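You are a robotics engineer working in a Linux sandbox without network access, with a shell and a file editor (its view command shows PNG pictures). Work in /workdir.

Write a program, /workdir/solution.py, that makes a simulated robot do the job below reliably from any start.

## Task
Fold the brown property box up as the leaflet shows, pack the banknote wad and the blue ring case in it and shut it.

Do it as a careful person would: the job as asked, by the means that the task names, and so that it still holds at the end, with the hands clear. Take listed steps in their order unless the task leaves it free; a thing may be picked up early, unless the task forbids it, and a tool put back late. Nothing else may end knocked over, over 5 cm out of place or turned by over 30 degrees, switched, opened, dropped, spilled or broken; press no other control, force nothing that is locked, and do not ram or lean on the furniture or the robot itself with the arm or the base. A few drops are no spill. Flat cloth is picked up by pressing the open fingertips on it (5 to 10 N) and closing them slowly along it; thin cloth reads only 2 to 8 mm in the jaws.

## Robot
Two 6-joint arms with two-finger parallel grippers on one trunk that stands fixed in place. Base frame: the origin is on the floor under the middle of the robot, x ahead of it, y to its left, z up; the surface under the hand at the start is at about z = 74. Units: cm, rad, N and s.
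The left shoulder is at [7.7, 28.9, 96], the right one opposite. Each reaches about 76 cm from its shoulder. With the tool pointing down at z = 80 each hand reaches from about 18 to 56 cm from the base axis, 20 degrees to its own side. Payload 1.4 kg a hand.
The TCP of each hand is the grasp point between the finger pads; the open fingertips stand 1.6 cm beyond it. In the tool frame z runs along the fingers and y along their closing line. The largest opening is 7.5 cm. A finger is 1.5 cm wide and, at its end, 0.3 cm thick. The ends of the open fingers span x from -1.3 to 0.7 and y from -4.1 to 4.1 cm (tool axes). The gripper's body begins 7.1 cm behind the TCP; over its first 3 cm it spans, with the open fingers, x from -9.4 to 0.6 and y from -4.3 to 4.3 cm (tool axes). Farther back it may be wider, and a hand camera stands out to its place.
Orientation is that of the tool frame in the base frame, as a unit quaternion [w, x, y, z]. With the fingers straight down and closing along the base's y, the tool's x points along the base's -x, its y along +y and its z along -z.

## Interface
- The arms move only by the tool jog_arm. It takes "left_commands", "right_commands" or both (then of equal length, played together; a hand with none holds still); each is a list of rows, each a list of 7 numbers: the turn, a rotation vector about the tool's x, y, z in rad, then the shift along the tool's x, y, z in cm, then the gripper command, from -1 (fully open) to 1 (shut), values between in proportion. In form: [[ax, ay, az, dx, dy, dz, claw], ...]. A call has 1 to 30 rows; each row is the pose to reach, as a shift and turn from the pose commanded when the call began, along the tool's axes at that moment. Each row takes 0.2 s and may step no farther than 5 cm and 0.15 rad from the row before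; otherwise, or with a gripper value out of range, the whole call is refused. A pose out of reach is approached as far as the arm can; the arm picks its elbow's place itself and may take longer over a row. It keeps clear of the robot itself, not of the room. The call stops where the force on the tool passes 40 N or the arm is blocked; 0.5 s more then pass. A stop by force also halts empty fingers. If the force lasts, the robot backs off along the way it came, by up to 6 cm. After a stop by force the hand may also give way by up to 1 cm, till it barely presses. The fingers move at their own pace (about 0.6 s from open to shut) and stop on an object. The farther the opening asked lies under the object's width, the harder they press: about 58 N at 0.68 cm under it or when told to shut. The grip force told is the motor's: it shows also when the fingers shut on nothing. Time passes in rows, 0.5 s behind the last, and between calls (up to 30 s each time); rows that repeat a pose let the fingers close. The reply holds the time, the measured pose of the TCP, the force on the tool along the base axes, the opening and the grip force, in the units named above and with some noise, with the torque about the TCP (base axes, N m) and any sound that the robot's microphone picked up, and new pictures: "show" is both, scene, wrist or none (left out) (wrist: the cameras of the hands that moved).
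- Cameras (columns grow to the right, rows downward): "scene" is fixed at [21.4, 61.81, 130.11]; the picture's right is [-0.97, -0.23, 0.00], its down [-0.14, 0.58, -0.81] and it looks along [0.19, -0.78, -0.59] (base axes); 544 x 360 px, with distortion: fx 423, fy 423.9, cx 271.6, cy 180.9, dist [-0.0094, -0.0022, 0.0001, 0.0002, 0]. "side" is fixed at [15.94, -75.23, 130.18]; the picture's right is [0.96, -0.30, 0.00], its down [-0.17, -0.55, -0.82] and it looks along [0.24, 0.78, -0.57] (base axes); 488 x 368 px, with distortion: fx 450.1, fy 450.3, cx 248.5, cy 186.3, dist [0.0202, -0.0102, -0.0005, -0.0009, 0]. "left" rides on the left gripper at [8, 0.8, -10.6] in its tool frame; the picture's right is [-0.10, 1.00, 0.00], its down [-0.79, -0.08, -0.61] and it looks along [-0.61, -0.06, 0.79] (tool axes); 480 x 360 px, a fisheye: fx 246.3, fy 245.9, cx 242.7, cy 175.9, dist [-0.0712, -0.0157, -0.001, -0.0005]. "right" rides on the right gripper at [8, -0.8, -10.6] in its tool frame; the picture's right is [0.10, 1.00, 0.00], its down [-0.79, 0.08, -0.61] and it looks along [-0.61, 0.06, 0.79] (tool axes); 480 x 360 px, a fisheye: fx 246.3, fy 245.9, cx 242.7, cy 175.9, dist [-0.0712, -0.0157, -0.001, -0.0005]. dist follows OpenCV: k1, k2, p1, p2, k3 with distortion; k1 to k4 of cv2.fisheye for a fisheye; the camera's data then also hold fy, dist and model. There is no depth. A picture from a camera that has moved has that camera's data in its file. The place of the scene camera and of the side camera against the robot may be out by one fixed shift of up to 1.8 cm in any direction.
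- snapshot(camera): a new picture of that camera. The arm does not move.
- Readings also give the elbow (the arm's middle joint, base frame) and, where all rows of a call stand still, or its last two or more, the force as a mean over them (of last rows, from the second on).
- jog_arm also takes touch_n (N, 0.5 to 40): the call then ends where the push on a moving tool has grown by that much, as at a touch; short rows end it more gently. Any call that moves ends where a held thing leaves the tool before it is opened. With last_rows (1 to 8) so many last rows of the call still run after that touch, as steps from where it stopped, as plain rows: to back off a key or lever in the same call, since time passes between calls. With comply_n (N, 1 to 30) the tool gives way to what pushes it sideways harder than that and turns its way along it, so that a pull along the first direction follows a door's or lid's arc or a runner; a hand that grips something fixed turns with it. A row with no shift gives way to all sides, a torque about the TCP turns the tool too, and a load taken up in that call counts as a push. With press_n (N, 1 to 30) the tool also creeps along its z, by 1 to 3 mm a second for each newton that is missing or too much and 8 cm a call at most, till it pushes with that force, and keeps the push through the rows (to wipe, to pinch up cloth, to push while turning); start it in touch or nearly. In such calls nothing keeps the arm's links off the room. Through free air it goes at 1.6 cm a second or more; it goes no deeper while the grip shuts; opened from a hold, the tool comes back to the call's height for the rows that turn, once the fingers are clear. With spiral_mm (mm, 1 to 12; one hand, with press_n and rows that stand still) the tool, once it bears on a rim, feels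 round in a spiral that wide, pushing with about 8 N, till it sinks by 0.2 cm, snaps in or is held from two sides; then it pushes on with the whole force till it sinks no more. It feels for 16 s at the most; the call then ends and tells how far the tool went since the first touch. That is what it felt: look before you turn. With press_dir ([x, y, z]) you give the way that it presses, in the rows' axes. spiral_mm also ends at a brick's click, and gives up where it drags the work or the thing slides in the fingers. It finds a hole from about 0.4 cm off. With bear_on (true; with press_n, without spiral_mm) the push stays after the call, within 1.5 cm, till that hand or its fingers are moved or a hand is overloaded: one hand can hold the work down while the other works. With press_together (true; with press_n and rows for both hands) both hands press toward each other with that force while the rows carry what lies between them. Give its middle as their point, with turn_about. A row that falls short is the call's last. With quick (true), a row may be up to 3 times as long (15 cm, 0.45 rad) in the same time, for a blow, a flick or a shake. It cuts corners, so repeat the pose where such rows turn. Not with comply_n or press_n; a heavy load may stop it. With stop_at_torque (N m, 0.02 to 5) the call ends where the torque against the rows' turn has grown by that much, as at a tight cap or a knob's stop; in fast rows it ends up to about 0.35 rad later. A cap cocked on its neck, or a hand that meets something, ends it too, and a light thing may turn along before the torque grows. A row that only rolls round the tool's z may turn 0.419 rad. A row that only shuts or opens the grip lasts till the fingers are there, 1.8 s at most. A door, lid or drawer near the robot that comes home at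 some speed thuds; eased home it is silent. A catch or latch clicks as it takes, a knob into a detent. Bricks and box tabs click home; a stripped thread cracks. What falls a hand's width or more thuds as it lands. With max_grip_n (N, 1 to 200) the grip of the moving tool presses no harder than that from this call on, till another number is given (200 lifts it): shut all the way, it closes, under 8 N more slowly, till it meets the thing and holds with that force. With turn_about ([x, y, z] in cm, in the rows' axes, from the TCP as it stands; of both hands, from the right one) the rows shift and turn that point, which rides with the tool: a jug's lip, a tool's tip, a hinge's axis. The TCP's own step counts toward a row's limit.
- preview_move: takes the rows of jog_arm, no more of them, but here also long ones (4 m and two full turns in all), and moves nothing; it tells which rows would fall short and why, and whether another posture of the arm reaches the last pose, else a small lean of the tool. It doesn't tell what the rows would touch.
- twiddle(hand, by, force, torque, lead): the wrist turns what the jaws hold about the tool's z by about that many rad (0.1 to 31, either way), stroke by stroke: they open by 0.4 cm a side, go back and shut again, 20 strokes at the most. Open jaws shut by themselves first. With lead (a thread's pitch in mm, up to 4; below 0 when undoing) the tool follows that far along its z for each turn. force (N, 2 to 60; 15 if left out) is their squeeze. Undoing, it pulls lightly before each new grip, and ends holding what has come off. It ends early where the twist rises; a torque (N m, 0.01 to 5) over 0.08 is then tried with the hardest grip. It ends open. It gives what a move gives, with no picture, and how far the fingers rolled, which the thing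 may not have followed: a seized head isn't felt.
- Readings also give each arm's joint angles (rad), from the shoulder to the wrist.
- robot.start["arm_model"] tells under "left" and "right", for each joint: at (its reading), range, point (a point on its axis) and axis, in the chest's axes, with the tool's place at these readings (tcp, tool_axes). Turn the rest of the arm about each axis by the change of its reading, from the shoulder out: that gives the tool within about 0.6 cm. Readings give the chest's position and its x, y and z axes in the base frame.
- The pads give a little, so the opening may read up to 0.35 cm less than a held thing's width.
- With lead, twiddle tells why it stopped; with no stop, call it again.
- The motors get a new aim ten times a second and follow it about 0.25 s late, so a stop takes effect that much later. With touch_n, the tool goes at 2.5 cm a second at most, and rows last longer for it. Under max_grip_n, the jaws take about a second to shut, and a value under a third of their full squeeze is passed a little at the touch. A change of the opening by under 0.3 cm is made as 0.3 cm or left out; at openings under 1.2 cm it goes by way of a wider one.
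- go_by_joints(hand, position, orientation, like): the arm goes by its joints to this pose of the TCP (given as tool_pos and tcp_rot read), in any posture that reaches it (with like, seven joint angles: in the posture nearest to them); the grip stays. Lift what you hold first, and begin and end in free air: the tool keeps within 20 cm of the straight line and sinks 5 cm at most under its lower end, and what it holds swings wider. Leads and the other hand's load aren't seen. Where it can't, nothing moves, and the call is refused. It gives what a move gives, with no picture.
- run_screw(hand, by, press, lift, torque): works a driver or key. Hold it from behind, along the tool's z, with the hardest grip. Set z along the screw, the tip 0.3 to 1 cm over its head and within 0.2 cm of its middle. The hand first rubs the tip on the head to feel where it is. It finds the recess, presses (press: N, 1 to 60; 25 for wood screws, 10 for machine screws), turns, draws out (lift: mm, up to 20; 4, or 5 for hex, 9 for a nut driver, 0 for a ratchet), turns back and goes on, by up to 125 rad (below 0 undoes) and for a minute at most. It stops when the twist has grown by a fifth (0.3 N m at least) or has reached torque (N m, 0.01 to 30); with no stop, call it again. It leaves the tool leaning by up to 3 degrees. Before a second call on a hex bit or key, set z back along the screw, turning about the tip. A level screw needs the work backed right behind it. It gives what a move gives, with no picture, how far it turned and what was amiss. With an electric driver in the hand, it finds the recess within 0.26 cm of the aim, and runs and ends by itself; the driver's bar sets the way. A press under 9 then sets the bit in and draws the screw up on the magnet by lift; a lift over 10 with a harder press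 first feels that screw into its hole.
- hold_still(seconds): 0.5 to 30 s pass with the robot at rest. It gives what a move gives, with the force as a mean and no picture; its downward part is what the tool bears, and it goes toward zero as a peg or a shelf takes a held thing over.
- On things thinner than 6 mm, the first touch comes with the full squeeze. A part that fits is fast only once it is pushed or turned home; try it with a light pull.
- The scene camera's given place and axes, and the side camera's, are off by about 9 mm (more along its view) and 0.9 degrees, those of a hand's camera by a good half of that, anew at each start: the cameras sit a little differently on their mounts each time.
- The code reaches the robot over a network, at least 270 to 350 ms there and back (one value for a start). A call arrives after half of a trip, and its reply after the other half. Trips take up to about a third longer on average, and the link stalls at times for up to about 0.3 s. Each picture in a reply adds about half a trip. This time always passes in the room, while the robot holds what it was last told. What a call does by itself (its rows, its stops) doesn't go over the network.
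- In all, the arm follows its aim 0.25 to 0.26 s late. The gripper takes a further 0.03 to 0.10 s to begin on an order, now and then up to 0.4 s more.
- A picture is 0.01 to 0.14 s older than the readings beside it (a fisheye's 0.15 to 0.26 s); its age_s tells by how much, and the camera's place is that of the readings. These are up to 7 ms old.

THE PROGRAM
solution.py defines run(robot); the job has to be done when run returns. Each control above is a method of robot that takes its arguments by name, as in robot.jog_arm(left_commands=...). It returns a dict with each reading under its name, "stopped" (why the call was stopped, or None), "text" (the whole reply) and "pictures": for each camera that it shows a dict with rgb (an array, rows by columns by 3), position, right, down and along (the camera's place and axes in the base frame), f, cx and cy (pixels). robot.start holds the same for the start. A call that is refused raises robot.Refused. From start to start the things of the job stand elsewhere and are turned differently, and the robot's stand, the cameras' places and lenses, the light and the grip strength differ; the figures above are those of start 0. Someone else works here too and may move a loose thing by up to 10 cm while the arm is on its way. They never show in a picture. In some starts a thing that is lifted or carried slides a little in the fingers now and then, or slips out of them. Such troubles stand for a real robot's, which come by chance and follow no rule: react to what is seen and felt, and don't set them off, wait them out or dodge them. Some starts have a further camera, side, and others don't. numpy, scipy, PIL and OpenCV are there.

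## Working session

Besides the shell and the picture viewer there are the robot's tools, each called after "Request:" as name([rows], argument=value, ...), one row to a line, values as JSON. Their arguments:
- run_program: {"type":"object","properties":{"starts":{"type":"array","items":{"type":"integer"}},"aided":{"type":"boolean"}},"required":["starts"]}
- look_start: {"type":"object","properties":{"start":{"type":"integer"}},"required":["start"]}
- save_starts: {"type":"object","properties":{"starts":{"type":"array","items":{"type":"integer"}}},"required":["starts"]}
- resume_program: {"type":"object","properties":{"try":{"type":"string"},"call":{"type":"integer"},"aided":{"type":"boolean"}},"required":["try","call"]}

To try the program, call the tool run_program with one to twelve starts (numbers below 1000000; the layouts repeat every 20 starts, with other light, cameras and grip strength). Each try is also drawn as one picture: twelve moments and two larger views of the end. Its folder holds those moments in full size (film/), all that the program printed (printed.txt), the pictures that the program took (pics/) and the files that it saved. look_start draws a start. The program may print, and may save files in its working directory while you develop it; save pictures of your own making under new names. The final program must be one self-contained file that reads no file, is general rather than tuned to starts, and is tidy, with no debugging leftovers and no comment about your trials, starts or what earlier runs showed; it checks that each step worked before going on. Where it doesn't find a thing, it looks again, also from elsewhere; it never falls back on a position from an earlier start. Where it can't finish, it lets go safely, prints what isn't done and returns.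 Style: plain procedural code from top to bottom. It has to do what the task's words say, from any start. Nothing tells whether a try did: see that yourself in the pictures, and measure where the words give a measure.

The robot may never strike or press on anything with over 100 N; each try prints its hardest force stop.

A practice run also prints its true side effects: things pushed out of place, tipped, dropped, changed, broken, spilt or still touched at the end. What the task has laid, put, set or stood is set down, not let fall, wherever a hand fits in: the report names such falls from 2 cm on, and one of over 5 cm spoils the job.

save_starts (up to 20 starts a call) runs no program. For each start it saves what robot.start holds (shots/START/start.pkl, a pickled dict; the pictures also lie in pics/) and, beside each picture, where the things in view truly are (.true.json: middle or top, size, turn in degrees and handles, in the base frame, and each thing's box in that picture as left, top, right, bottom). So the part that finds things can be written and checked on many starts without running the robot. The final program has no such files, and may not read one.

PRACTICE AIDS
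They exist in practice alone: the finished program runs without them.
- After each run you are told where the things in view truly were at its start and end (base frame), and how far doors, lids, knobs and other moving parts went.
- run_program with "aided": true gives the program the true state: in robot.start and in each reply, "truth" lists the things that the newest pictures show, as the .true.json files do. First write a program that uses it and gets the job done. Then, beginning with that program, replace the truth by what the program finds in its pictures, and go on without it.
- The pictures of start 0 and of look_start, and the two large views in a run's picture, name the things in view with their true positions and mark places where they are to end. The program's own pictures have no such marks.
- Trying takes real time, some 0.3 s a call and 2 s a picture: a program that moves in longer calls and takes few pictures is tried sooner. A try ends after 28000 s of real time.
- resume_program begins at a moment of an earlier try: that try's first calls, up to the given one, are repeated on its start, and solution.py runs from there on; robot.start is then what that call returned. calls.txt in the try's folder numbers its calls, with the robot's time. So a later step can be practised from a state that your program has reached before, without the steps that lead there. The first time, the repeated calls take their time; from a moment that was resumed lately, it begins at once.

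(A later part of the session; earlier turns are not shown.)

Request:
run_program(starts=[2000,2001,2002,2003,2004,2005,2006,2007,2008,2009])

```text
start 2000: the program ran to its end; ended at 1019 s after 469 calls; force stops 0; side effects: none; picture: runs/086_start2000/film.png
truly, at the start (base frame, cm): brown property box middle [30.4, -4.3, 74.1], turned -96.0 degrees; banknote wad middle [39.2, 22.2, 74.9], turned 134.0 degrees; brown property box inside top [30.8, -4.4, 74.2], turned -96.0 degrees; blue ring case middle [37.3, -38.3, 75.2], turned 83.0 degrees; brown property box left front ear middle [24.4, 6.8, 74.1], turned to -0.0 degrees (shut 90.0, open 0.0); brown property box left outer wall middle [31.6, 6.7, 74.1], turned to -0.0 degrees (shut 90.0, open 0.0); brown property box left wall top middle [31.9, 9.4, 74.1], turned to -0.0 degrees (shut 90.0, open 0.0); brown property box front wall middle [23.1, -3.5, 74.1], turned to 0.0 degrees (shut 90.0, open 0.0); brown property box left inner wall middle [32.2, 12.0, 74.1], turned to -0.0 degrees (shut 90.0, open 0.0); brown property box left back ear middle [38.7, 5.2, 74.1], turned to 0.0 degrees (shut 90.0, open 0.0); brown property box back wall middle [37.7, -5.2, 74.1], turned to -0.0 degrees (shut 90.0, open 0.0); brown property box right front ear middle [22.1, -13.9, 74.1], turned to -0.0 degrees (shut 90.0, open 0.0); brown property box left lid wing middle [46.1, 3.5, 74.1], turned to 0.0 degrees (shut 90.0, open 0.0); brown property box right outer wall middle [29.1, -15.4, 74.1], turned to -0.0 degrees (shut 90.0, open 0.0); brown property box lid middle [44.9, -6.0, 74.1], turned to -0.0 degrees (shut 90.0, open 0.0); brown property box right back ear middle [36.3,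 -15.5, 74.1], turned to 0.0 degrees (shut 90.0, open 0.0)
truly, at the end (base frame, cm): brown property box left wall top middle [39.1, 11.9, 79.1], turned to 89.0 degrees (shut 90.0, open 0.0); brown property box left outer wall middle [39.1, 12.1, 76.6], turned to 89.5 degrees (shut 90.0, open 0.0); brown property box left lid wing middle [39.3, 10.8, 77.1], turned to 103.3 degrees (shut 90.0, open 0.0); brown property box lid middle [41.0, 3.7, 78.9], turned to 91.2 degrees (shut 90.0, open 0.0); brown property box front wall middle [36.2, 2.6, 76.6], turned to 89.2 degrees (shut 90.0, open 0.0); brown property box tuck flap middle [36.4, 2.6, 76.5], turned to 88.2 degrees (shut 90.0, open 0.0); brown property box right wall top middle [42.8, -4.5, 79.1], turned to 94.7 degrees (shut 90.0, open 0.0); brown property box right outer wall middle [42.8, -4.7, 76.6], turned to 89.5 degrees (shut 90.0, open 0.0); brown property box back wall middle [45.6, 4.7, 76.6], turned to 91.3 degrees (shut 90.0, open 0.0); brown property box right inner wall middle [42.7, -4.2, 76.6], turned to 84.4 degrees (shut 90.0, open 0.0); property box leaflet middle [67.1, -8.8, 87.3], turned -96.0 degrees
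truly, parts that move: brown property box left front ear turns from 90 (shut) to 0 (open) degrees: -0 at the start, -0 to 169.5 on the way, 89.4 at the end; brown property box left outer wall turns from 90 (shut) to 0 (open) degrees: -0 at the start, -0 to 90.6 on the way, 89.5 at the end; brown property box left wall top turns from 90 (shut) to 0 (open) degrees: -0 at the start, -0 to 103.6 on the way, 89 at the end; brown property box front wall turns from 90 (shut) to 0 (open) degrees: 0 at the start, 0 to 89.5 on the way, 89.2 at the end; brown property box left inner wall turns from 90 (shut) to 0 (open) degrees: -0 at the start, -0 to 105.1 on the way, 90.1 at the end; brown property box left back ear turns from 90 (shut) to 0 (open) degrees: 0 at the start, -23.9 to 169.4 on the way, 89.4 at the end; brown property box back wall turns from 90 (shut) to 0 (open) degrees: -0 at the start, -0 to 150.6 on the way, 91.3 at the end; brown property box right front ear turns from 90 (shut) to 0 (open) degrees: -0 at the start, -0 to 170.1 on the way, 89.4 at the end
The box is folded, packed and shut.

start 2001: the program ran to its end; ended at 1014 s after 472 calls; force stops 0; side effects: none; picture: runs/086_start2001/film.png
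truly, at the start (base frame, cm): brown property box middle [38.3, 1.5, 74.1], turned -107.0 degrees; banknote wad middle [44.1, 24.2, 74.9], turned -64.0 degrees; brown property box inside top [38.7, 1.4, 74.2], turned -107.0 degrees; blue ring case middle [49.2, -31.3, 75.2], turned 62.0 degrees; brown property box left front ear middle [34.6, 13.6, 74.1], turned to -0.0 degrees (shut 90.0, open 0.0); brown property box front wall middle [31.4, 3.7, 74.1], turned to 0.0 degrees (shut 90.0, open 0.0); brown property box left outer wall middle [41.7, 12.1, 74.1], turned to -0.0 degrees (shut 90.0, open 0.0); brown property box left wall top middle [42.5, 14.7, 74.1], turned to -0.0 degrees (shut 90.0, open 0.0); brown property box left inner wall middle [43.3, 17.2, 74.1], turned to -0.0 degrees (shut 90.0, open 0.0); brown property box left back ear middle [48.3, 9.3, 74.1], turned to 0.0 degrees (shut 90.0, open 0.0); brown property box right front ear middle [28.4, -6.3, 74.1], turned to -0.0 degrees (shut 90.0, open 0.0); brown property box back wall middle [45.4, -0.7, 74.1], turned to -0.0 degrees (shut 90.0, open 0.0); brown property box right outer wall middle [35.0, -9.1, 74.1], turned to -0.0 degrees (shut 90.0, open 0.0); brown property box right wall top middle [34.2, -11.7, 74.1], turned to -0.0 degrees (shut 90.0, open 0.0); brown property box right back ear middle [42.1, -10.6, 74.1], turned to 0.0 degrees (shut 90.0, open 0.0); brown property box left lid wing middle [55.3, 6.2, 74.1], turned to 0.0 degrees (shut 90.0, open 0.0)
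truly, at the end (base frame, cm): brown property box left wall top middle [39.2, 12.4, 79.1], turned to 94.5 degrees (shut 90.0, open 0.0); brown property box left outer wall middle [39.2, 12.6, 76.6], turned to 89.5 degrees (shut 90.0, open 0.0); brown property box left lid wing middle [39.4, 11.3, 77.1], turned to 103.3 degrees (shut 90.0, open 0.0); brown property box lid middle [41.1, 4.2, 78.9], turned to 91.2 degrees (shut 90.0, open 0.0); brown property box front wall middle [36.4, 3.1, 76.6], turned to 89.2 degrees (shut 90.0, open 0.0); brown property box tuck flap middle [36.6, 3.1, 76.5], turned to 88.2 degrees (shut 90.0, open 0.0); brown property box right wall top middle [43.0, -4.0, 79.1], turned to 93.4 degrees (shut 90.0, open 0.0); brown property box right outer wall middle [43.0, -4.2, 76.6], turned to 89.5 degrees (shut 90.0, open 0.0); brown property box back wall middle [45.8, 5.3, 76.6], turned to 91.3 degrees (shut 90.0, open 0.0); brown property box right inner wall middle [42.9, -3.7, 76.6], turned to 85.7 degrees (shut 90.0, open 0.0)
truly, parts that move: brown property box left front ear turns from 90 (shut) to 0 (open) degrees: -0 at the start, -0 to 167.8 on the way, 89.4 at the end; brown property box front wall turns from 90 (shut) to 0 (open) degrees: 0 at the start, 0 to 89.5 on the way, 89.2 at the end; brown property box left outer wall turns from 90 (shut) to 0 (open) degrees: -0 at the start, -0 to 90.6 on the way, 89.5 at the end; brown property box left wall top turns from 90 (shut) to 0 (open) degrees: -0 at the start, -0 to 103.4 on the way, 94.5 at the end; brown property box left inner wall turns from 90 (shut) to 0 (open) degrees: -0 at the start, -0 to 109.4 on the way, 84.6 at the end; brown property box left back ear turns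 from 90 (shut) to 0 (open) degrees: 0 at the start, -22.4 to 172 on the way, 89.9 at the end; brown property box right front ear turns from 90 (shut) to 0 (open) degrees: -0 at the start, -0 to 170.3 on the way, 89.4 at the end; brown property box back wall turns from 90 (shut) to 0 (open) degrees: -0 at the start, -0 to 151.2 on the way, 91.3 at the end
The box is folded, packed and shut.

start 2002: the program ran to its end; ended at 1007 s after 458 calls; force stops 1, the hardest at 40 N; side effects: none; picture: runs/086_start2002/film.png
truly, at the start (base frame, cm): brown property box middle [42.1, -11.2, 74.1], turned -115.0 degrees; banknote wad middle [58.1, 13.2, 74.9], turned 170.0 degrees; brown property box inside top [42.5, -11.4, 74.2], turned -115.0 degrees; blue ring case middle [55.9, -44.2, 75.2], turned 71.0 degrees; brown property box right inner wall middle [35.2, -26.2, 74.1], turned to -0.0 degrees (shut 90.0, open 0.0); brown property box right wall top middle [36.3, -23.8, 74.1], turned to -0.0 degrees (shut 90.0, open 0.0); brown property box right outer wall middle [37.5, -21.3, 74.1], turned to -0.0 degrees (shut 90.0, open 0.0); brown property box right back ear middle [44.3, -23.7, 74.1], turned to 0.0 degrees (shut 90.0, open 0.0)
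truly, at the end (base frame, cm): brown property box left wall top middle [39.6, 12.7, 79.1], turned to 92.2 degrees (shut 90.0, open 0.0); brown property box left outer wall middle [39.5, 13.0, 76.6], turned to 89.5 degrees (shut 90.0, open 0.0); brown property box left inner wall middle [39.6, 12.5, 76.7], turned to 87.0 degrees (shut 90.0, open 0.0); brown property box left lid wing middle [39.7, 11.7, 77.1], turned to 103.3 degrees (shut 90.0, open 0.0); brown property box lid middle [41.4, 4.6, 78.9], turned to 91.2 degrees (shut 90.0, open 0.0); brown property box front wall middle [36.7, 3.5, 76.6], turned to 89.2 degrees (shut 90.0, open 0.0); brown property box tuck flap middle [36.9, 3.5, 76.5], turned to 88.2 degrees (shut 90.0, open 0.0); brown property box right wall top middle [43.3, -3.6, 79.1], turned to 92.9 degrees (shut 90.0, open 0.0); brown property box right outer wall middle [43.4, -3.8, 76.6], turned to 89.5 degrees (shut 90.0, open 0.0); brown property box right inner wall middle [43.3, -3.3, 76.6], turned to 86.3 degrees (shut 90.0, open 0.0)
truly, parts that move: brown property box right inner wall turns from 90 (shut) to 0 (open) degrees: -0 at the start, -0 to 113.2 on the way, 86.3 at the end; brown property box right wall top turns from 90 (shut) to 0 (open) degrees: -0 at the start, -0.4 to 94.6 on the way, 92.9 at the end; brown property box right outer wall turns from 90 (shut) to 0 (open) degrees: -0 at the start, -0 to 90.6 on the way, 89.5 at the end; brown property box right back ear turns from 90 (shut) to 0 (open) degrees: 0 at the start, -21.2 to 169.5 on the way, 89.4 at the end; brown property box right front ear turns from 90 (shut) to 0 (open) degrees: -0 at the start, -0 to 168 on the way, 89.4 at the end; brown property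 box front wall turns from 90 (shut) to 0 (open) degrees: 0 at the start, 0 to 89.5 on the way, 89.2 at the end; brown property box back wall turns from 90 (shut) to 0 (open) degrees: -0 at the start, -0 to 150.8 on the way, 91.2 at the end; brown property box left front ear turns from 90 (shut) to 0 (open) degrees: -0 at the start, -0 to 171.9 on the way, 89.4 at the end
The box is folded, packed and shut.

start 2003: the program ran to its end; ended at 1013 s after 464 calls; force stops 0; side effects: none; picture: runs/086_start2003/film.png
truly, at the start (base frame, cm): brown property box middle [27.3, -19.1, 74.1], turned -101.0 degrees; banknote wad middle [36.7, 18.0, 74.9], turned 76.0 degrees; brown property box inside top [27.7, -19.1, 74.2], turned -101.0 degrees; blue ring case middle [39.6, -41.8, 75.2], turned 79.0 degrees; brown property box right inner wall middle [24.1, -35.2, 74.1], turned to -0.0 degrees (shut 90.0, open 0.0); brown property box right wall top middle [24.6, -32.6, 74.1], turned to -0.0 degrees (shut 90.0, open 0.0); brown property box right outer wall middle [25.2, -29.9, 74.1], turned to -0.0 degrees (shut 90.0, open 0.0); brown property box right front ear middle [18.2, -27.9, 74.1], turned to -0.0 degrees (shut 90.0, open 0.0); brown property box right back ear middle [32.3, -30.7, 74.1], turned to 0.0 degrees (shut 90.0, open 0.0); brown property box right lid wing middle [39.9, -31.4, 74.1], turned to 0.0 degrees (shut 90.0, open 0.0); brown property box front wall middle [20.2, -17.6, 74.1], turned to 0.0 degrees (shut 90.0, open 0.0); brown property box left inner wall middle [30.6, -2.9, 74.1], turned to -0.0 degrees (shut 90.0, open 0.0); brown property box back wall middle [34.6, -20.5, 74.1], turned to -0.0 degrees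 (shut 90.0, open 0.0)
truly, at the end (base frame, cm): brown property box inside top [41.2, 4.1, 74.2], turned -76.0 degrees; brown property box left wall top middle [38.8, 12.1, 79.1], turned to 95.0 degrees (shut 90.0, open 0.0); brown property box left outer wall middle [38.7, 12.4, 76.6], turned to 89.5 degrees (shut 90.0, open 0.0); brown property box left lid wing middle [39.0, 11.1, 77.1], turned to 103.3 degrees (shut 90.0, open 0.0); brown property box lid middle [40.9, 4.0, 78.9], turned to 91.5 degrees (shut 90.0, open 0.0); brown property box front wall middle [36.1, 2.8, 76.6], turned to 89.3 degrees (shut 90.0, open 0.0); brown property box tuck flap middle [36.3, 2.9, 76.5], turned to 88.0 degrees (shut 90.0, open 0.0); brown property box right wall top middle [42.9, -4.1, 79.1], turned to 89.7 degrees (shut 90.0, open 0.0); brown property box right outer wall middle [43.0, -4.3, 76.6], turned to 89.5 degrees (shut 90.0, open 0.0); brown property box right inner wall middle [42.8, -3.8, 76.7], turned to 89.5 degrees (shut 90.0, open 0.0); property box leaflet middle [65.5, -8.6, 87.3], turned -98.0 degrees
truly, parts that move: brown property box right inner wall turns from 90 (shut) to 0 (open) degrees: -0 at the start, -0 to 114.2 on the way, 89.5 at the end; brown property box right wall top turns from 90 (shut) to 0 (open) degrees: -0 at the start, -0.3 to 91.9 on the way, 89.7 at the end; brown property box right outer wall turns from 90 (shut) to 0 (open) degrees: -0 at the start, -0.1 to 90.6 on the way, 89.5 at the end; brown property box right front ear turns from 90 (shut) to 0 (open) degrees: -0 at the start, -0 to 165.7 on the way, 89.4 at the end; brown property box right back ear turns from 90 (shut) to 0 (open) degrees: 0 at the start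, -24.3 to 171.1 on the way, 89.4 at the end; brown property box right lid wing turns from 90 (shut) to 0 (open) degrees: 0 at the start, 0 to 172 on the way, 103.3 at the end; brown property box front wall turns from 90 (shut) to 0 (open) degrees: 0 at the start, 0 to 89.5 on the way, 89.3 at the end; brown property box left inner wall turns from 90 (shut) to 0 (open) degrees: -0 at the start, -0 to 108.1 on the way, 84.2 at the end
The box is folded, packed and shut.

start 2004: the program ran to its end; ended at 1039 s after 476 calls; force stops 0; side effects: none; picture: runs/086_start2004/film.png
truly, at the start (base frame, cm): brown property box middle [36.6, -11.7, 74.1], turned -53.0 degrees; banknote wad middle [47.5, 13.0, 74.9], turned -69.0 degrees; brown property box inside top [36.9, -11.5, 74.2], turned -53.0 degrees; blue ring case middle [45.3, -44.3, 75.2], turned 65.0 degrees; brown property box left lid wing middle [42.6, 4.8, 74.1], turned to 0.0 degrees (shut 90.0, open 0.0); brown property box right front ear middle [37.2, -24.4, 74.1], turned to -0.0 degrees (shut 90.0, open 0.0); brown property box left inner wall middle [26.6, 1.4, 74.1], turned to -0.0 degrees (shut 90.0, open 0.0); brown property box left back ear middle [36.0, 0.9, 74.1], turned to 0.0 degrees (shut 90.0, open 0.0); brown property box left wall top middle [28.2, -0.7, 74.1], turned to -0.0 degrees (shut 90.0, open 0.0)
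truly, at the end (base frame, cm): brown property box left wall top middle [39.1, 12.9, 79.1], turned to 89.3 degrees (shut 90.0, open 0.0); brown property box left outer wall middle [39.0, 13.1, 76.6], turned to 89.5 degrees (shut 90.0, open 0.0); brown property box left lid wing middle [39.3, 11.8, 77.1], turned to 103.3 degrees (shut 90.0, open 0.0); brown property box lid middle [41.0, 4.7, 78.9], turned to 91.4 degrees (shut 90.0, open 0.0); brown property box front wall middle [36.2, 3.6, 76.6], turned to 89.4 degrees (shut 90.0, open 0.0); brown property box tuck flap middle [36.4, 3.7, 76.5], turned to 88.0 degrees (shut 90.0, open 0.0); brown property box right wall top middle [42.8, -3.5, 79.1], turned to 89.4 degrees (shut 90.0, open 0.0); brown property box right outer wall middle [42.9, -3.7, 76.6], turned to 89.5 degrees (shut 90.0, open 0.0); brown property box back wall middle [45.6, 5.8, 76.6], turned to 91.1 degrees (shut 90.0, open 0.0); brown property box right inner wall middle [42.7, -3.2, 76.7], turned to 89.8 degrees (shut 90.0, open 0.0)
truly, parts that move: brown property box left lid wing turns from 90 (shut) to 0 (open) degrees: 0 at the start, -26.8 to 172 on the way, 103.3 at the end; brown property box right front ear turns from 90 (shut) to 0 (open) degrees: -0 at the start, -0 to 171.9 on the way, 89.4 at the end; brown property box left inner wall turns from 90 (shut) to 0 (open) degrees: -0 at the start, -0 to 104 on the way, 89.9 at the end; brown property box left back ear turns from 90 (shut) to 0 (open) degrees: 0 at the start, -21.1 to 171.9 on the way, 89.5 at the end; brown property box left wall top turns from 90 (shut) to 0 (open) degrees: -0 at the start, -0 to 102 on the way, 89.3 at the end; brown property box front wall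 turns from 90 (shut) to 0 (open) degrees: 0 at the start, 0 to 89.5 on the way, 89.4 at the end; brown property box left front ear turns from 90 (shut) to 0 (open) degrees: -0 at the start, -0 to 171.8 on the way, 89.4 at the end; brown property box right outer wall turns from 90 (shut) to 0 (open) degrees: -0 at the start, -0.1 to 90.6 on the way, 89.5 at the end
The box is folded, packed and shut.

start 2005: the program ran to its end; ended at 1022 s after 479 calls; force stops 0; side effects: none; picture: runs/086_start2005/film.png
truly, at the start (base frame, cm): brown property box middle [26.4, 2.1, 74.1], turned -51.0 degrees; banknote wad middle [33.9, 26.9, 74.9], turned 117.0 degrees; brown property box inside top [26.7, 2.3, 74.2], turned -51.0 degrees; blue ring case middle [41.0, -33.2, 75.2], turned 86.0 degrees; brown property box back wall middle [32.1, 6.7, 74.1], turned to -0.0 degrees (shut 90.0, open 0.0); brown property box left back ear middle [25.4, 14.7, 74.1], turned to 0.0 degrees (shut 90.0, open 0.0); brown property box left lid wing middle [31.8, 18.8, 74.1], turned to 0.0 degrees (shut 90.0, open 0.0); brown property box lid middle [37.8, 11.3, 74.1], turned to -0.0 degrees (shut 90.0, open 0.0); brown property box left outer wall middle [19.4, 10.7, 74.1], turned to -0.0 degrees (shut 90.0, open 0.0); brown property box tuck flap middle [43.1, 15.6, 74.1], turned to -0.0 degrees (shut 90.0, open 0.0); brown property box left wall top middle [17.7, 12.8, 74.1], turned to -0.0 degrees (shut 90.0, open 0.0); brown property box right lid wing middle [43.9, 3.9, 74.1], turned to 0.0 degrees (shut 90.0, open 0.0); brown property box right front ear middle [27.4, -10.5, 74.1], turned to -0.0 degrees (shut 90.0, open 0.0); brown property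 box left inner wall middle [16.0, 14.9, 74.1], turned to 0.0 degrees (shut 90.0, open 0.0); brown property box right back ear middle [38.6, -1.5, 74.1], turned to 0.0 degrees (shut 90.0, open 0.0); brown property box right inner wall middle [36.8, -10.7, 74.1], turned to -0.0 degrees (shut 90.0, open 0.0)
truly, at the end (base frame, cm): brown property box left wall top middle [40.6, 12.7, 79.1], turned to 91.7 degrees (shut 90.0, open 0.0); brown property box left outer wall middle [40.6, 12.9, 76.6], turned to 89.5 degrees (shut 90.0, open 0.0); brown property box left lid wing middle [40.8, 11.6, 77.1], turned to 103.3 degrees (shut 90.0, open 0.0); brown property box lid middle [42.6, 4.5, 78.9], turned to 91.1 degrees (shut 90.0, open 0.0); brown property box front wall middle [37.8, 3.4, 76.6], turned to 89.1 degrees (shut 90.0, open 0.0); brown property box tuck flap middle [38.0, 3.4, 76.5], turned to 88.4 degrees (shut 90.0, open 0.0); brown property box right wall top middle [44.5, -3.6, 79.1], turned to 92.1 degrees (shut 90.0, open 0.0); brown property box right outer wall middle [44.5, -3.9, 76.6], turned to 89.5 degrees (shut 90.0, open 0.0); brown property box back wall middle [47.2, 5.6, 76.6], turned to 91.4 degrees (shut 90.0, open 0.0); brown property box right inner wall middle [44.4, -3.4, 76.7], turned to 87.1 degrees (shut 90.0, open 0.0); property box leaflet middle [64.9, -5.0, 87.3], turned -103.0 degrees
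truly, parts that move: brown property box back wall turns from 90 (shut) to 0 (open) degrees: -0 at the start, -0 to 151.4 on the way, 91.4 at the end; brown property box left back ear turns from 90 (shut) to 0 (open) degrees: 0 at the start, -22.9 to 171.4 on the way, 89.5 at the end; brown property box left lid wing turns from 90 (shut) to 0 (open) degrees: 0 at the start, -27 to 172 on the way, 103.3 at the end; brown property box lid turns from 90 (shut) to 0 (open) degrees: -0 at the start, -0.8 to 91.2 on the way, 91.1 at the end; brown property box left outer wall turns from 90 (shut) to 0 (open) degrees: -0 at the start, -0 to 90.6 on the way, 89.5 at the end; brown property box tuck flap turns from 90 (shut) to 0 (open) degrees: -0 at the start, -0 to 114.1 on the way, 88.4 at the end; brown property box left wall top turns from 90 (shut) to 0 (open) degrees: -0 at the start, -0 to 103.4 on the way, 91.7 at the end; brown property box right lid wing turns from 90 (shut) to 0 (open) degrees: 0 at the start, 0 to 172 on the way, 103.3 at the end
The box is folded, packed and shut.

start 2006: the program ran to its end; ended at 1066 s after 483 calls; force stops 0; side effects: none; picture: runs/086_start2006/film.png
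truly, at the start (base frame, cm): brown property box middle [31.5, -1.3, 74.1], turned -116.0 degrees; banknote wad middle [45.6, 31.2, 74.9], turned -92.0 degrees; brown property box inside top [31.8, -1.5, 74.2], turned -116.0 degrees; blue ring case middle [44.6, -25.9, 75.2], turned 112.0 degrees; brown property box right back ear middle [33.3, -13.8, 74.1], turned to 0.0 degrees (shut 90.0, open 0.0); brown property box right lid wing middle [40.5, -16.4, 74.1], turned to 0.0 degrees (shut 90.0, open 0.0); brown property box right wall top middle [25.4, -13.7, 74.1], turned to -0.0 degrees (shut 90.0, open 0.0); brown property box right outer wall middle [26.6, -11.3, 74.1], turned to -0.0 degrees (shut 90.0, open 0.0); brown property box right inner wall middle [24.2, -16.1, 74.1], turned to -0.0 degrees (shut 90.0, open 0.0); brown property box back wall middle [38.1, -4.6, 74.1], turned to -0.0 degrees (shut 90.0, open 0.0); brown property box lid middle [44.6, -7.7, 74.1], turned to -0.0 degrees (shut 90.0, open 0.0); brown property box left front ear middle [29.6, 11.2, 74.1], turned to -0.0 degrees (shut 90.0, open 0.0); brown property box tuck flap middle [50.8, -10.8, 74.1], turned to -0.0 degrees (shut 90.0, open 0.0); brown property box left outer wall middle [36.4, 8.6, 74.1], turned to -0.0 degrees (shut 90.0, open 0.0); brown property box left wall top middle [37.6, 11.1, 74.1], turned to -0.0 degrees (shut 90.0, open 0.0); brown property box left inner wall middle [38.7, 13.5, 74.1], turned to -0.0 degrees (shut 90.0, open 0.0)
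truly, at the end (base frame, cm): brown property box left wall top middle [38.4, 13.0, 79.1], turned to 95.6 degrees (shut 90.0, open 0.0); brown property box left outer wall middle [38.4, 13.2, 76.6], turned to 89.5 degrees (shut 90.0, open 0.0); brown property box left lid wing middle [38.6, 12.0, 77.1], turned to 103.3 degrees (shut 90.0, open 0.0); brown property box lid middle [40.4, 4.8, 78.9], turned to 91.5 degrees (shut 90.0, open 0.0); brown property box front wall middle [35.6, 3.7, 76.6], turned to 89.4 degrees (shut 90.0, open 0.0); brown property box tuck flap middle [35.8, 3.7, 76.5], turned to 88.0 degrees (shut 90.0, open 0.0); brown property box right wall top middle [42.3, -3.3, 79.1], turned to 92.4 degrees (shut 90.0, open 0.0); brown property box right outer wall middle [42.3, -3.5, 76.6], turned to 89.5 degrees (shut 90.0, open 0.0); brown property box back wall middle [45.0, 5.9, 76.6], turned to 91.0 degrees (shut 90.0, open 0.0); brown property box right inner wall middle [42.2, -3.0, 76.7], turned to 86.7 degrees (shut 90.0, open 0.0)
truly, parts that move: brown property box right back ear turns from 90 (shut) to 0 (open) degrees: 0 at the start, -21.9 to 169 on the way, 89.4 at the end; brown property box right lid wing turns from 90 (shut) to 0 (open) degrees: 0 at the start, -0.3 to 172 on the way, 103.3 at the end; brown property box right wall top turns from 90 (shut) to 0 (open) degrees: -0 at the start, -0.3 to 94.7 on the way, 92.4 at the end; brown property box right outer wall turns from 90 (shut) to 0 (open) degrees: -0 at the start, -0 to 90.6 on the way, 89.5 at the end; brown property box right inner wall turns from 90 (shut) to 0 (open) degrees: -0 at the start, -0 to 108.4 on the way, 86.7 at the end; brown property box back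 wall turns from 90 (shut) to 0 (open) degrees: -0 at the start, -0 to 151 on the way, 91 at the end; brown property box lid turns from 90 (shut) to 0 (open) degrees: -0 at the start, -2.4 to 91.5 on the way, 91.5 at the end; brown property box left front ear turns from 90 (shut) to 0 (open) degrees: -0 at the start, -0 to 169.4 on the way, 89.4 at the end
The box is folded, packed and shut.

start 2007: the program ran to its end; ended at 1044 s after 479 calls; force stops 0; side effects: none; picture: runs/086_start2007/film.png
truly, at the start (base frame, cm): brown property box middle [49.2, 9.6, 74.1], turned -112.0 degrees; banknote wad middle [53.9, 34.6, 74.9], turned 147.0 degrees; brown property box inside top [49.6, 9.4, 74.2], turned -112.0 degrees; blue ring case middle [56.7, -23.6, 75.2], turned 117.0 degrees; brown property box left front ear middle [46.6, 22.0, 74.1], turned to -0.0 degrees (shut 90.0, open 0.0); brown property box right inner wall middle [43.0, -5.7, 74.1], turned to -0.0 degrees (shut 90.0, open 0.0); brown property box right front ear middle [38.6, 2.7, 74.1], turned to -0.0 degrees (shut 90.0, open 0.0); brown property box right wall top middle [44.0, -3.2, 74.1], turned to -0.0 degrees (shut 90.0, open 0.0); brown property box front wall middle [42.5, 12.4, 74.1], turned to 0.0 degrees (shut 90.0, open 0.0); brown property box right outer wall middle [45.0, -0.7, 74.1], turned to -0.0 degrees (shut 90.0, open 0.0); brown property box left outer wall middle [53.5, 19.9, 74.1], turned to -0.0 degrees (shut 90.0, open 0.0); brown property box left wall top middle [54.5, 22.4, 74.1], turned to -0.0 degrees (shut 90.0, open 0.0); brown property box left inner wall middle [55.5, 24.8, 74.1], turned to -0.0 degrees (shut 90.0, open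 0.0); brown property box right back ear middle [51.9, -2.8, 74.1], turned to 0.0 degrees (shut 90.0, open 0.0); brown property box left back ear middle [59.8, 16.5, 74.1], turned to 0.0 degrees (shut 90.0, open 0.0); brown property box back wall middle [56.0, 6.8, 74.1], turned to -0.0 degrees (shut 90.0, open 0.0)
truly, at the end (base frame, cm): brown property box middle [42.4, 3.7, 74.1], turned -77.0 degrees; brown property box left wall top middle [40.6, 11.8, 79.1], turned to 93.8 degrees (shut 90.0, open 0.0); brown property box left outer wall middle [40.5, 12.0, 76.6], turned to 89.5 degrees (shut 90.0, open 0.0); brown property box left inner wall middle [40.6, 11.5, 76.6], turned to 85.4 degrees (shut 90.0, open 0.0); brown property box left lid wing middle [40.8, 10.8, 77.1], turned to 103.3 degrees (shut 90.0, open 0.0); brown property box lid middle [42.5, 3.7, 78.9], turned to 91.5 degrees (shut 90.0, open 0.0); brown property box front wall middle [37.7, 2.6, 76.6], turned to 89.3 degrees (shut 90.0, open 0.0); brown property box tuck flap middle [37.9, 2.6, 76.5], turned to 88.0 degrees (shut 90.0, open 0.0); brown property box right wall top middle [44.3, -4.5, 79.1], turned to 87.5 degrees (shut 90.0, open 0.0); brown property box right outer wall middle [44.4, -4.7, 76.6], turned to 89.5 degrees (shut 90.0, open 0.0); brown property box back wall middle [47.1, 4.7, 76.6], turned to 91.0 degrees (shut 90.0, open 0.0); brown property box right inner wall middle [44.2, -4.2, 76.7], turned to 91.7 degrees (shut 90.0, open 0.0); brown property box right lid wing middle [44.0, -3.5, 77.1], turned to 103.3 degrees (shut 90.0, open 0.0)
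truly, parts that move: brown property box left front ear turns from 90 (shut) to 0 (open) degrees: -0 at the start, -0 to 166.8 on the way, 89.4 at the end; brown property box right inner wall turns from 90 (shut) to 0 (open) degrees: -0 at the start, -0 to 108.8 on the way, 91.7 at the end; brown property box right front ear turns from 90 (shut) to 0 (open) degrees: -0 at the start, -0 to 172 on the way, 89.4 at the end; brown property box right wall top turns from 90 (shut) to 0 (open) degrees: -0 at the start, -0.3 to 90.2 on the way, 87.5 at the end; brown property box front wall turns from 90 (shut) to 0 (open) degrees: 0 at the start, 0 to 89.5 on the way, 89.3 at the end; brown property box right outer wall turns from 90 (shut) to 0 (open) degrees: -0 at the start, -0.7 to 90.7 on the way, 89.5 at the end; brown property box left outer wall turns from 90 (shut) to 0 (open) degrees: -0 at the start, -0 to 90.6 on the way, 89.5 at the end; brown property box left wall top turns from 90 (shut) to 0 (open) degrees: -0 at the start, -0 to 103.3 on the way, 93.8 at the end
The box is folded, packed and shut.

start 2008: the program ran to its end; ended at 1005 s after 464 calls; force stops 1, the hardest at 40 N; side effects: none; picture: runs/086_start2008/film.png
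truly, at the start (base frame, cm): brown property box middle [48.0, -9.7, 74.1], turned -95.0 degrees; banknote wad middle [48.6, 21.7, 74.9], turned -58.0 degrees; brown property box inside top [48.4, -9.7, 74.2], turned -95.0 degrees; blue ring case middle [55.2, -30.7, 75.2], turned 66.0 degrees; brown property box right inner wall middle [46.5, -26.1, 74.1], turned to -0.0 degrees (shut 90.0, open 0.0); brown property box right front ear middle [39.9, -19.4, 74.1], turned to -0.0 degrees (shut 90.0, open 0.0); brown property box right wall top middle [46.7, -23.4, 74.1], turned to -0.0 degrees (shut 90.0, open 0.0); brown property box right outer wall middle [47.0, -20.7, 74.1], turned to -0.0 degrees (shut 90.0, open 0.0)
truly, at the end (base frame, cm): brown property box left wall top middle [40.1, 12.1, 79.1], turned to 92.0 degrees (shut 90.0, open 0.0); brown property box left outer wall middle [40.1, 12.4, 76.6], turned to 89.5 degrees (shut 90.0, open 0.0); brown property box left inner wall middle [40.2, 11.8, 76.7], turned to 87.2 degrees (shut 90.0, open 0.0); brown property box left lid wing middle [40.3, 11.1, 77.1], turned to 103.3 degrees (shut 90.0, open 0.0); brown property box lid middle [42.1, 4.0, 78.9], turned to 91.2 degrees (shut 90.0, open 0.0); brown property box front wall middle [37.3, 2.9, 76.6], turned to 89.2 degrees (shut 90.0, open 0.0); brown property box tuck flap middle [37.5, 2.9, 76.5], turned to 88.3 degrees (shut 90.0, open 0.0); brown property box right wall top middle [44.0, -4.2, 79.1], turned to 90.0 degrees (shut 90.0, open 0.0); brown property box right outer wall middle [44.0, -4.4, 76.6], turned to 89.5 degrees (shut 90.0, open 0.0); brown property box back wall middle [46.7, 5.1, 76.6], turned to 91.3 degrees (shut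 90.0, open 0.0); brown property box right inner wall middle [43.9, -3.9, 76.7], turned to 89.2 degrees (shut 90.0, open 0.0)
truly, parts that move: brown property box right inner wall turns from 90 (shut) to 0 (open) degrees: -0 at the start, -0 to 105.6 on the way, 89.2 at the end; brown property box right front ear turns from 90 (shut) to 0 (open) degrees: -0 at the start, -0 to 169.4 on the way, 89.4 at the end; brown property box right wall top turns from 90 (shut) to 0 (open) degrees: -0 at the start, -0.3 to 92 on the way, 90 at the end; brown property box right outer wall turns from 90 (shut) to 0 (open) degrees: -0 at the start, -0.1 to 90.6 on the way, 89.5 at the end; brown property box front wall turns from 90 (shut) to 0 (open) degrees: 0 at the start, 0 to 89.5 on the way, 89.2 at the end; brown property box left front ear turns from 90 (shut) to 0 (open) degrees: -0 at the start, -0 to 166.6 on the way, 89.4 at the end; brown property box left inner wall turns from 90 (shut) to 0 (open) degrees: -0 at the start, -0 to 108.6 on the way, 87.2 at the end; brown property box right back ear turns from 90 (shut) to 0 (open) degrees: 0 at the start, -20.9 to 171 on the way, 89.4 at the end
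The box is folded, packed and shut.

start 2009: the program ran to its end; ended at 1024 s after 461 calls; force stops 0; side effects: none; picture: runs/086_start2009/film.png
truly, at the start (base frame, cm): brown property box middle [38.4, 13.7, 74.1], turned -89.0 degrees; banknote wad middle [43.9, 34.0, 75.0], turned -23.0 degrees; brown property box inside top [38.8, 13.7, 74.2], turned -89.0 degrees; blue ring case middle [50.2, -18.7, 75.2], turned 117.0 degrees; brown property box left front ear middle [31.0, 23.9, 74.1], turned to -0.0 degrees (shut 90.0, open 0.0); brown property box left outer wall middle [38.1, 24.8, 74.1], turned to 0.1 degrees (shut 90.0, open 0.0); brown property box left wall top middle [38.1, 27.5, 74.1], turned to -0.2 degrees (shut 90.0, open 0.0); brown property box front wall middle [31.1, 13.5, 74.1], turned to -0.0 degrees (shut 90.0, open 0.0); brown property box left inner wall middle [38.0, 30.2, 74.1], turned to -0.1 degrees (shut 90.0, open 0.0); brown property box left back ear middle [45.3, 24.3, 74.1], turned to 0.0 degrees (shut 90.0, open 0.0); brown property box back wall middle [45.8, 13.9, 74.1], turned to 0.0 degrees (shut 90.0, open 0.0); brown property box right front ear middle [31.5, 3.1, 74.1], turned to -0.0 degrees (shut 90.0, open 0.0); brown property box left lid wing middle [52.9, 23.6, 74.1], turned to 0.0 degrees (shut 90.0, open 0.0); brown property box right outer wall middle [38.7, 2.6, 74.1], turned to -0.0 degrees (shut 90.0, open 0.0); brown property box lid middle [53.0, 14.1, 74.1], turned to -0.0 degrees (shut 90.0, open 0.0); brown property box right back ear middle [45.9, 3.5, 74.1], turned to -0.0 degrees (shut 90.0, open 0.0)
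truly, at the end (base frame, cm): brown property box left wall top middle [38.8, 13.0, 79.1], turned to 90.6 degrees (shut 90.0, open 0.0); brown property box left outer wall middle [38.7, 13.3, 76.6], turned to 89.5 degrees (shut 90.0, open 0.0); brown property box left inner wall middle [38.8, 12.8, 76.7], turned to 88.5 degrees (shut 90.0, open 0.0); brown property box left lid wing middle [39.0, 12.0, 77.1], turned to 103.3 degrees (shut 90.0, open 0.0); brown property box lid middle [40.7, 4.9, 78.9], turned to 91.5 degrees (shut 90.0, open 0.0); brown property box front wall middle [35.9, 3.8, 76.6], turned to 89.3 degrees (shut 90.0, open 0.0); brown property box tuck flap middle [36.1, 3.8, 76.5], turned to 88.0 degrees (shut 90.0, open 0.0); brown property box right wall top middle [42.5, -3.3, 79.1], turned to 94.7 degrees (shut 90.0, open 0.0); brown property box right outer wall middle [42.5, -3.5, 76.6], turned to 89.5 degrees (shut 90.0, open 0.0); brown property box right inner wall middle [42.4, -3.0, 76.6], turned to 84.4 degrees (shut 90.0, open 0.0); brown property box back wall middle [45.3, 5.9, 76.6], turned to 91.0 degrees (shut 90.0, open 0.0); brown property box right lid wing middle [42.2, -2.3, 77.1], turned to 103.3 degrees (shut 90.0, open 0.0)
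truly, parts that move: brown property box left front ear turns from 90 (shut) to 0 (open) degrees: -0 at the start, -0 to 170.2 on the way, 89.4 at the end; brown property box left outer wall turns from 90 (shut) to 0 (open) degrees: 0.1 at the start, -0 to 90.6 on the way, 89.5 at the end; brown property box left wall top turns from 90 (shut) to 0 (open) degrees: -0.2 at the start, -0.2 to 103.1 on the way, 90.6 at the end; brown property box front wall turns from 90 (shut) to 0 (open) degrees: -0 at the start, -0 to 89.5 on the way, 89.3 at the end; brown property box left inner wall turns from 90 (shut) to 0 (open) degrees: -0.1 at the start, -0.1 to 105.8 on the way, 88.5 at the end; brown property box left back ear turns from 90 (shut) to 0 (open) degrees: 0 at the start, -22.3 to 172 on the way, 89.9 at the end; brown property box back wall turns from 90 (shut) to 0 (open) degrees: 0 at the start, 0 to 151.2 on the way, 91 at the end; brown property box right front ear turns from 90 (shut) to 0 (open) degrees: -0 at the start, -0 to 168.1 on the way, 89.4 at the end
The box is folded, packed and shut.
```

```bash
cd /workdir && for d in runs/086_*; do echo "## $d"; cat $d/printed.txt | cut -c1-200; grep -n -i -E "passed its limit|left the tool|thud|blocked" $d/calls.txt | cut -c1-260; done; ls runs/086_start2000 runs/086_start2000/film; head -5 runs/086_start2000/calls.txt | cut -c1-300
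```

```text
## runs/086_start2000
The box is folded, packed and shut.
## runs/086_start2001
The box is folded, packed and shut.
## runs/086_start2002
The box is folded, packed and shut.
## runs/086_start2003
The box is folded, packed and shut.
## runs/086_start2004
The box is folded, packed and shut.
## runs/086_start2005
The box is folded, packed and shut.
## runs/086_start2006
The box is folded, packed and shut.
## runs/086_start2007
The box is folded, packed and shut.
## runs/086_start2008
The box is folded, packed and shut.
## runs/086_start2009
The box is folded, packed and shut.
runs/086_start2000:
calls.txt
film
film.png
pics
printed.txt
solution.py

runs/086_start2000/film:
00_0s.png
01_60s.png
02_123s.png
03_209s.png
04_304s.png
05_403s.png
06_510s.png
07_590s.png
08_665s.png
09_749s.png
10_904s.png
11_1019s.png
1 4.0 s jog_arm
2 4.4 s snapshot
3 4.9 s snapshot
4 5.4 s snapshot
5 5.9 s snapshot
```

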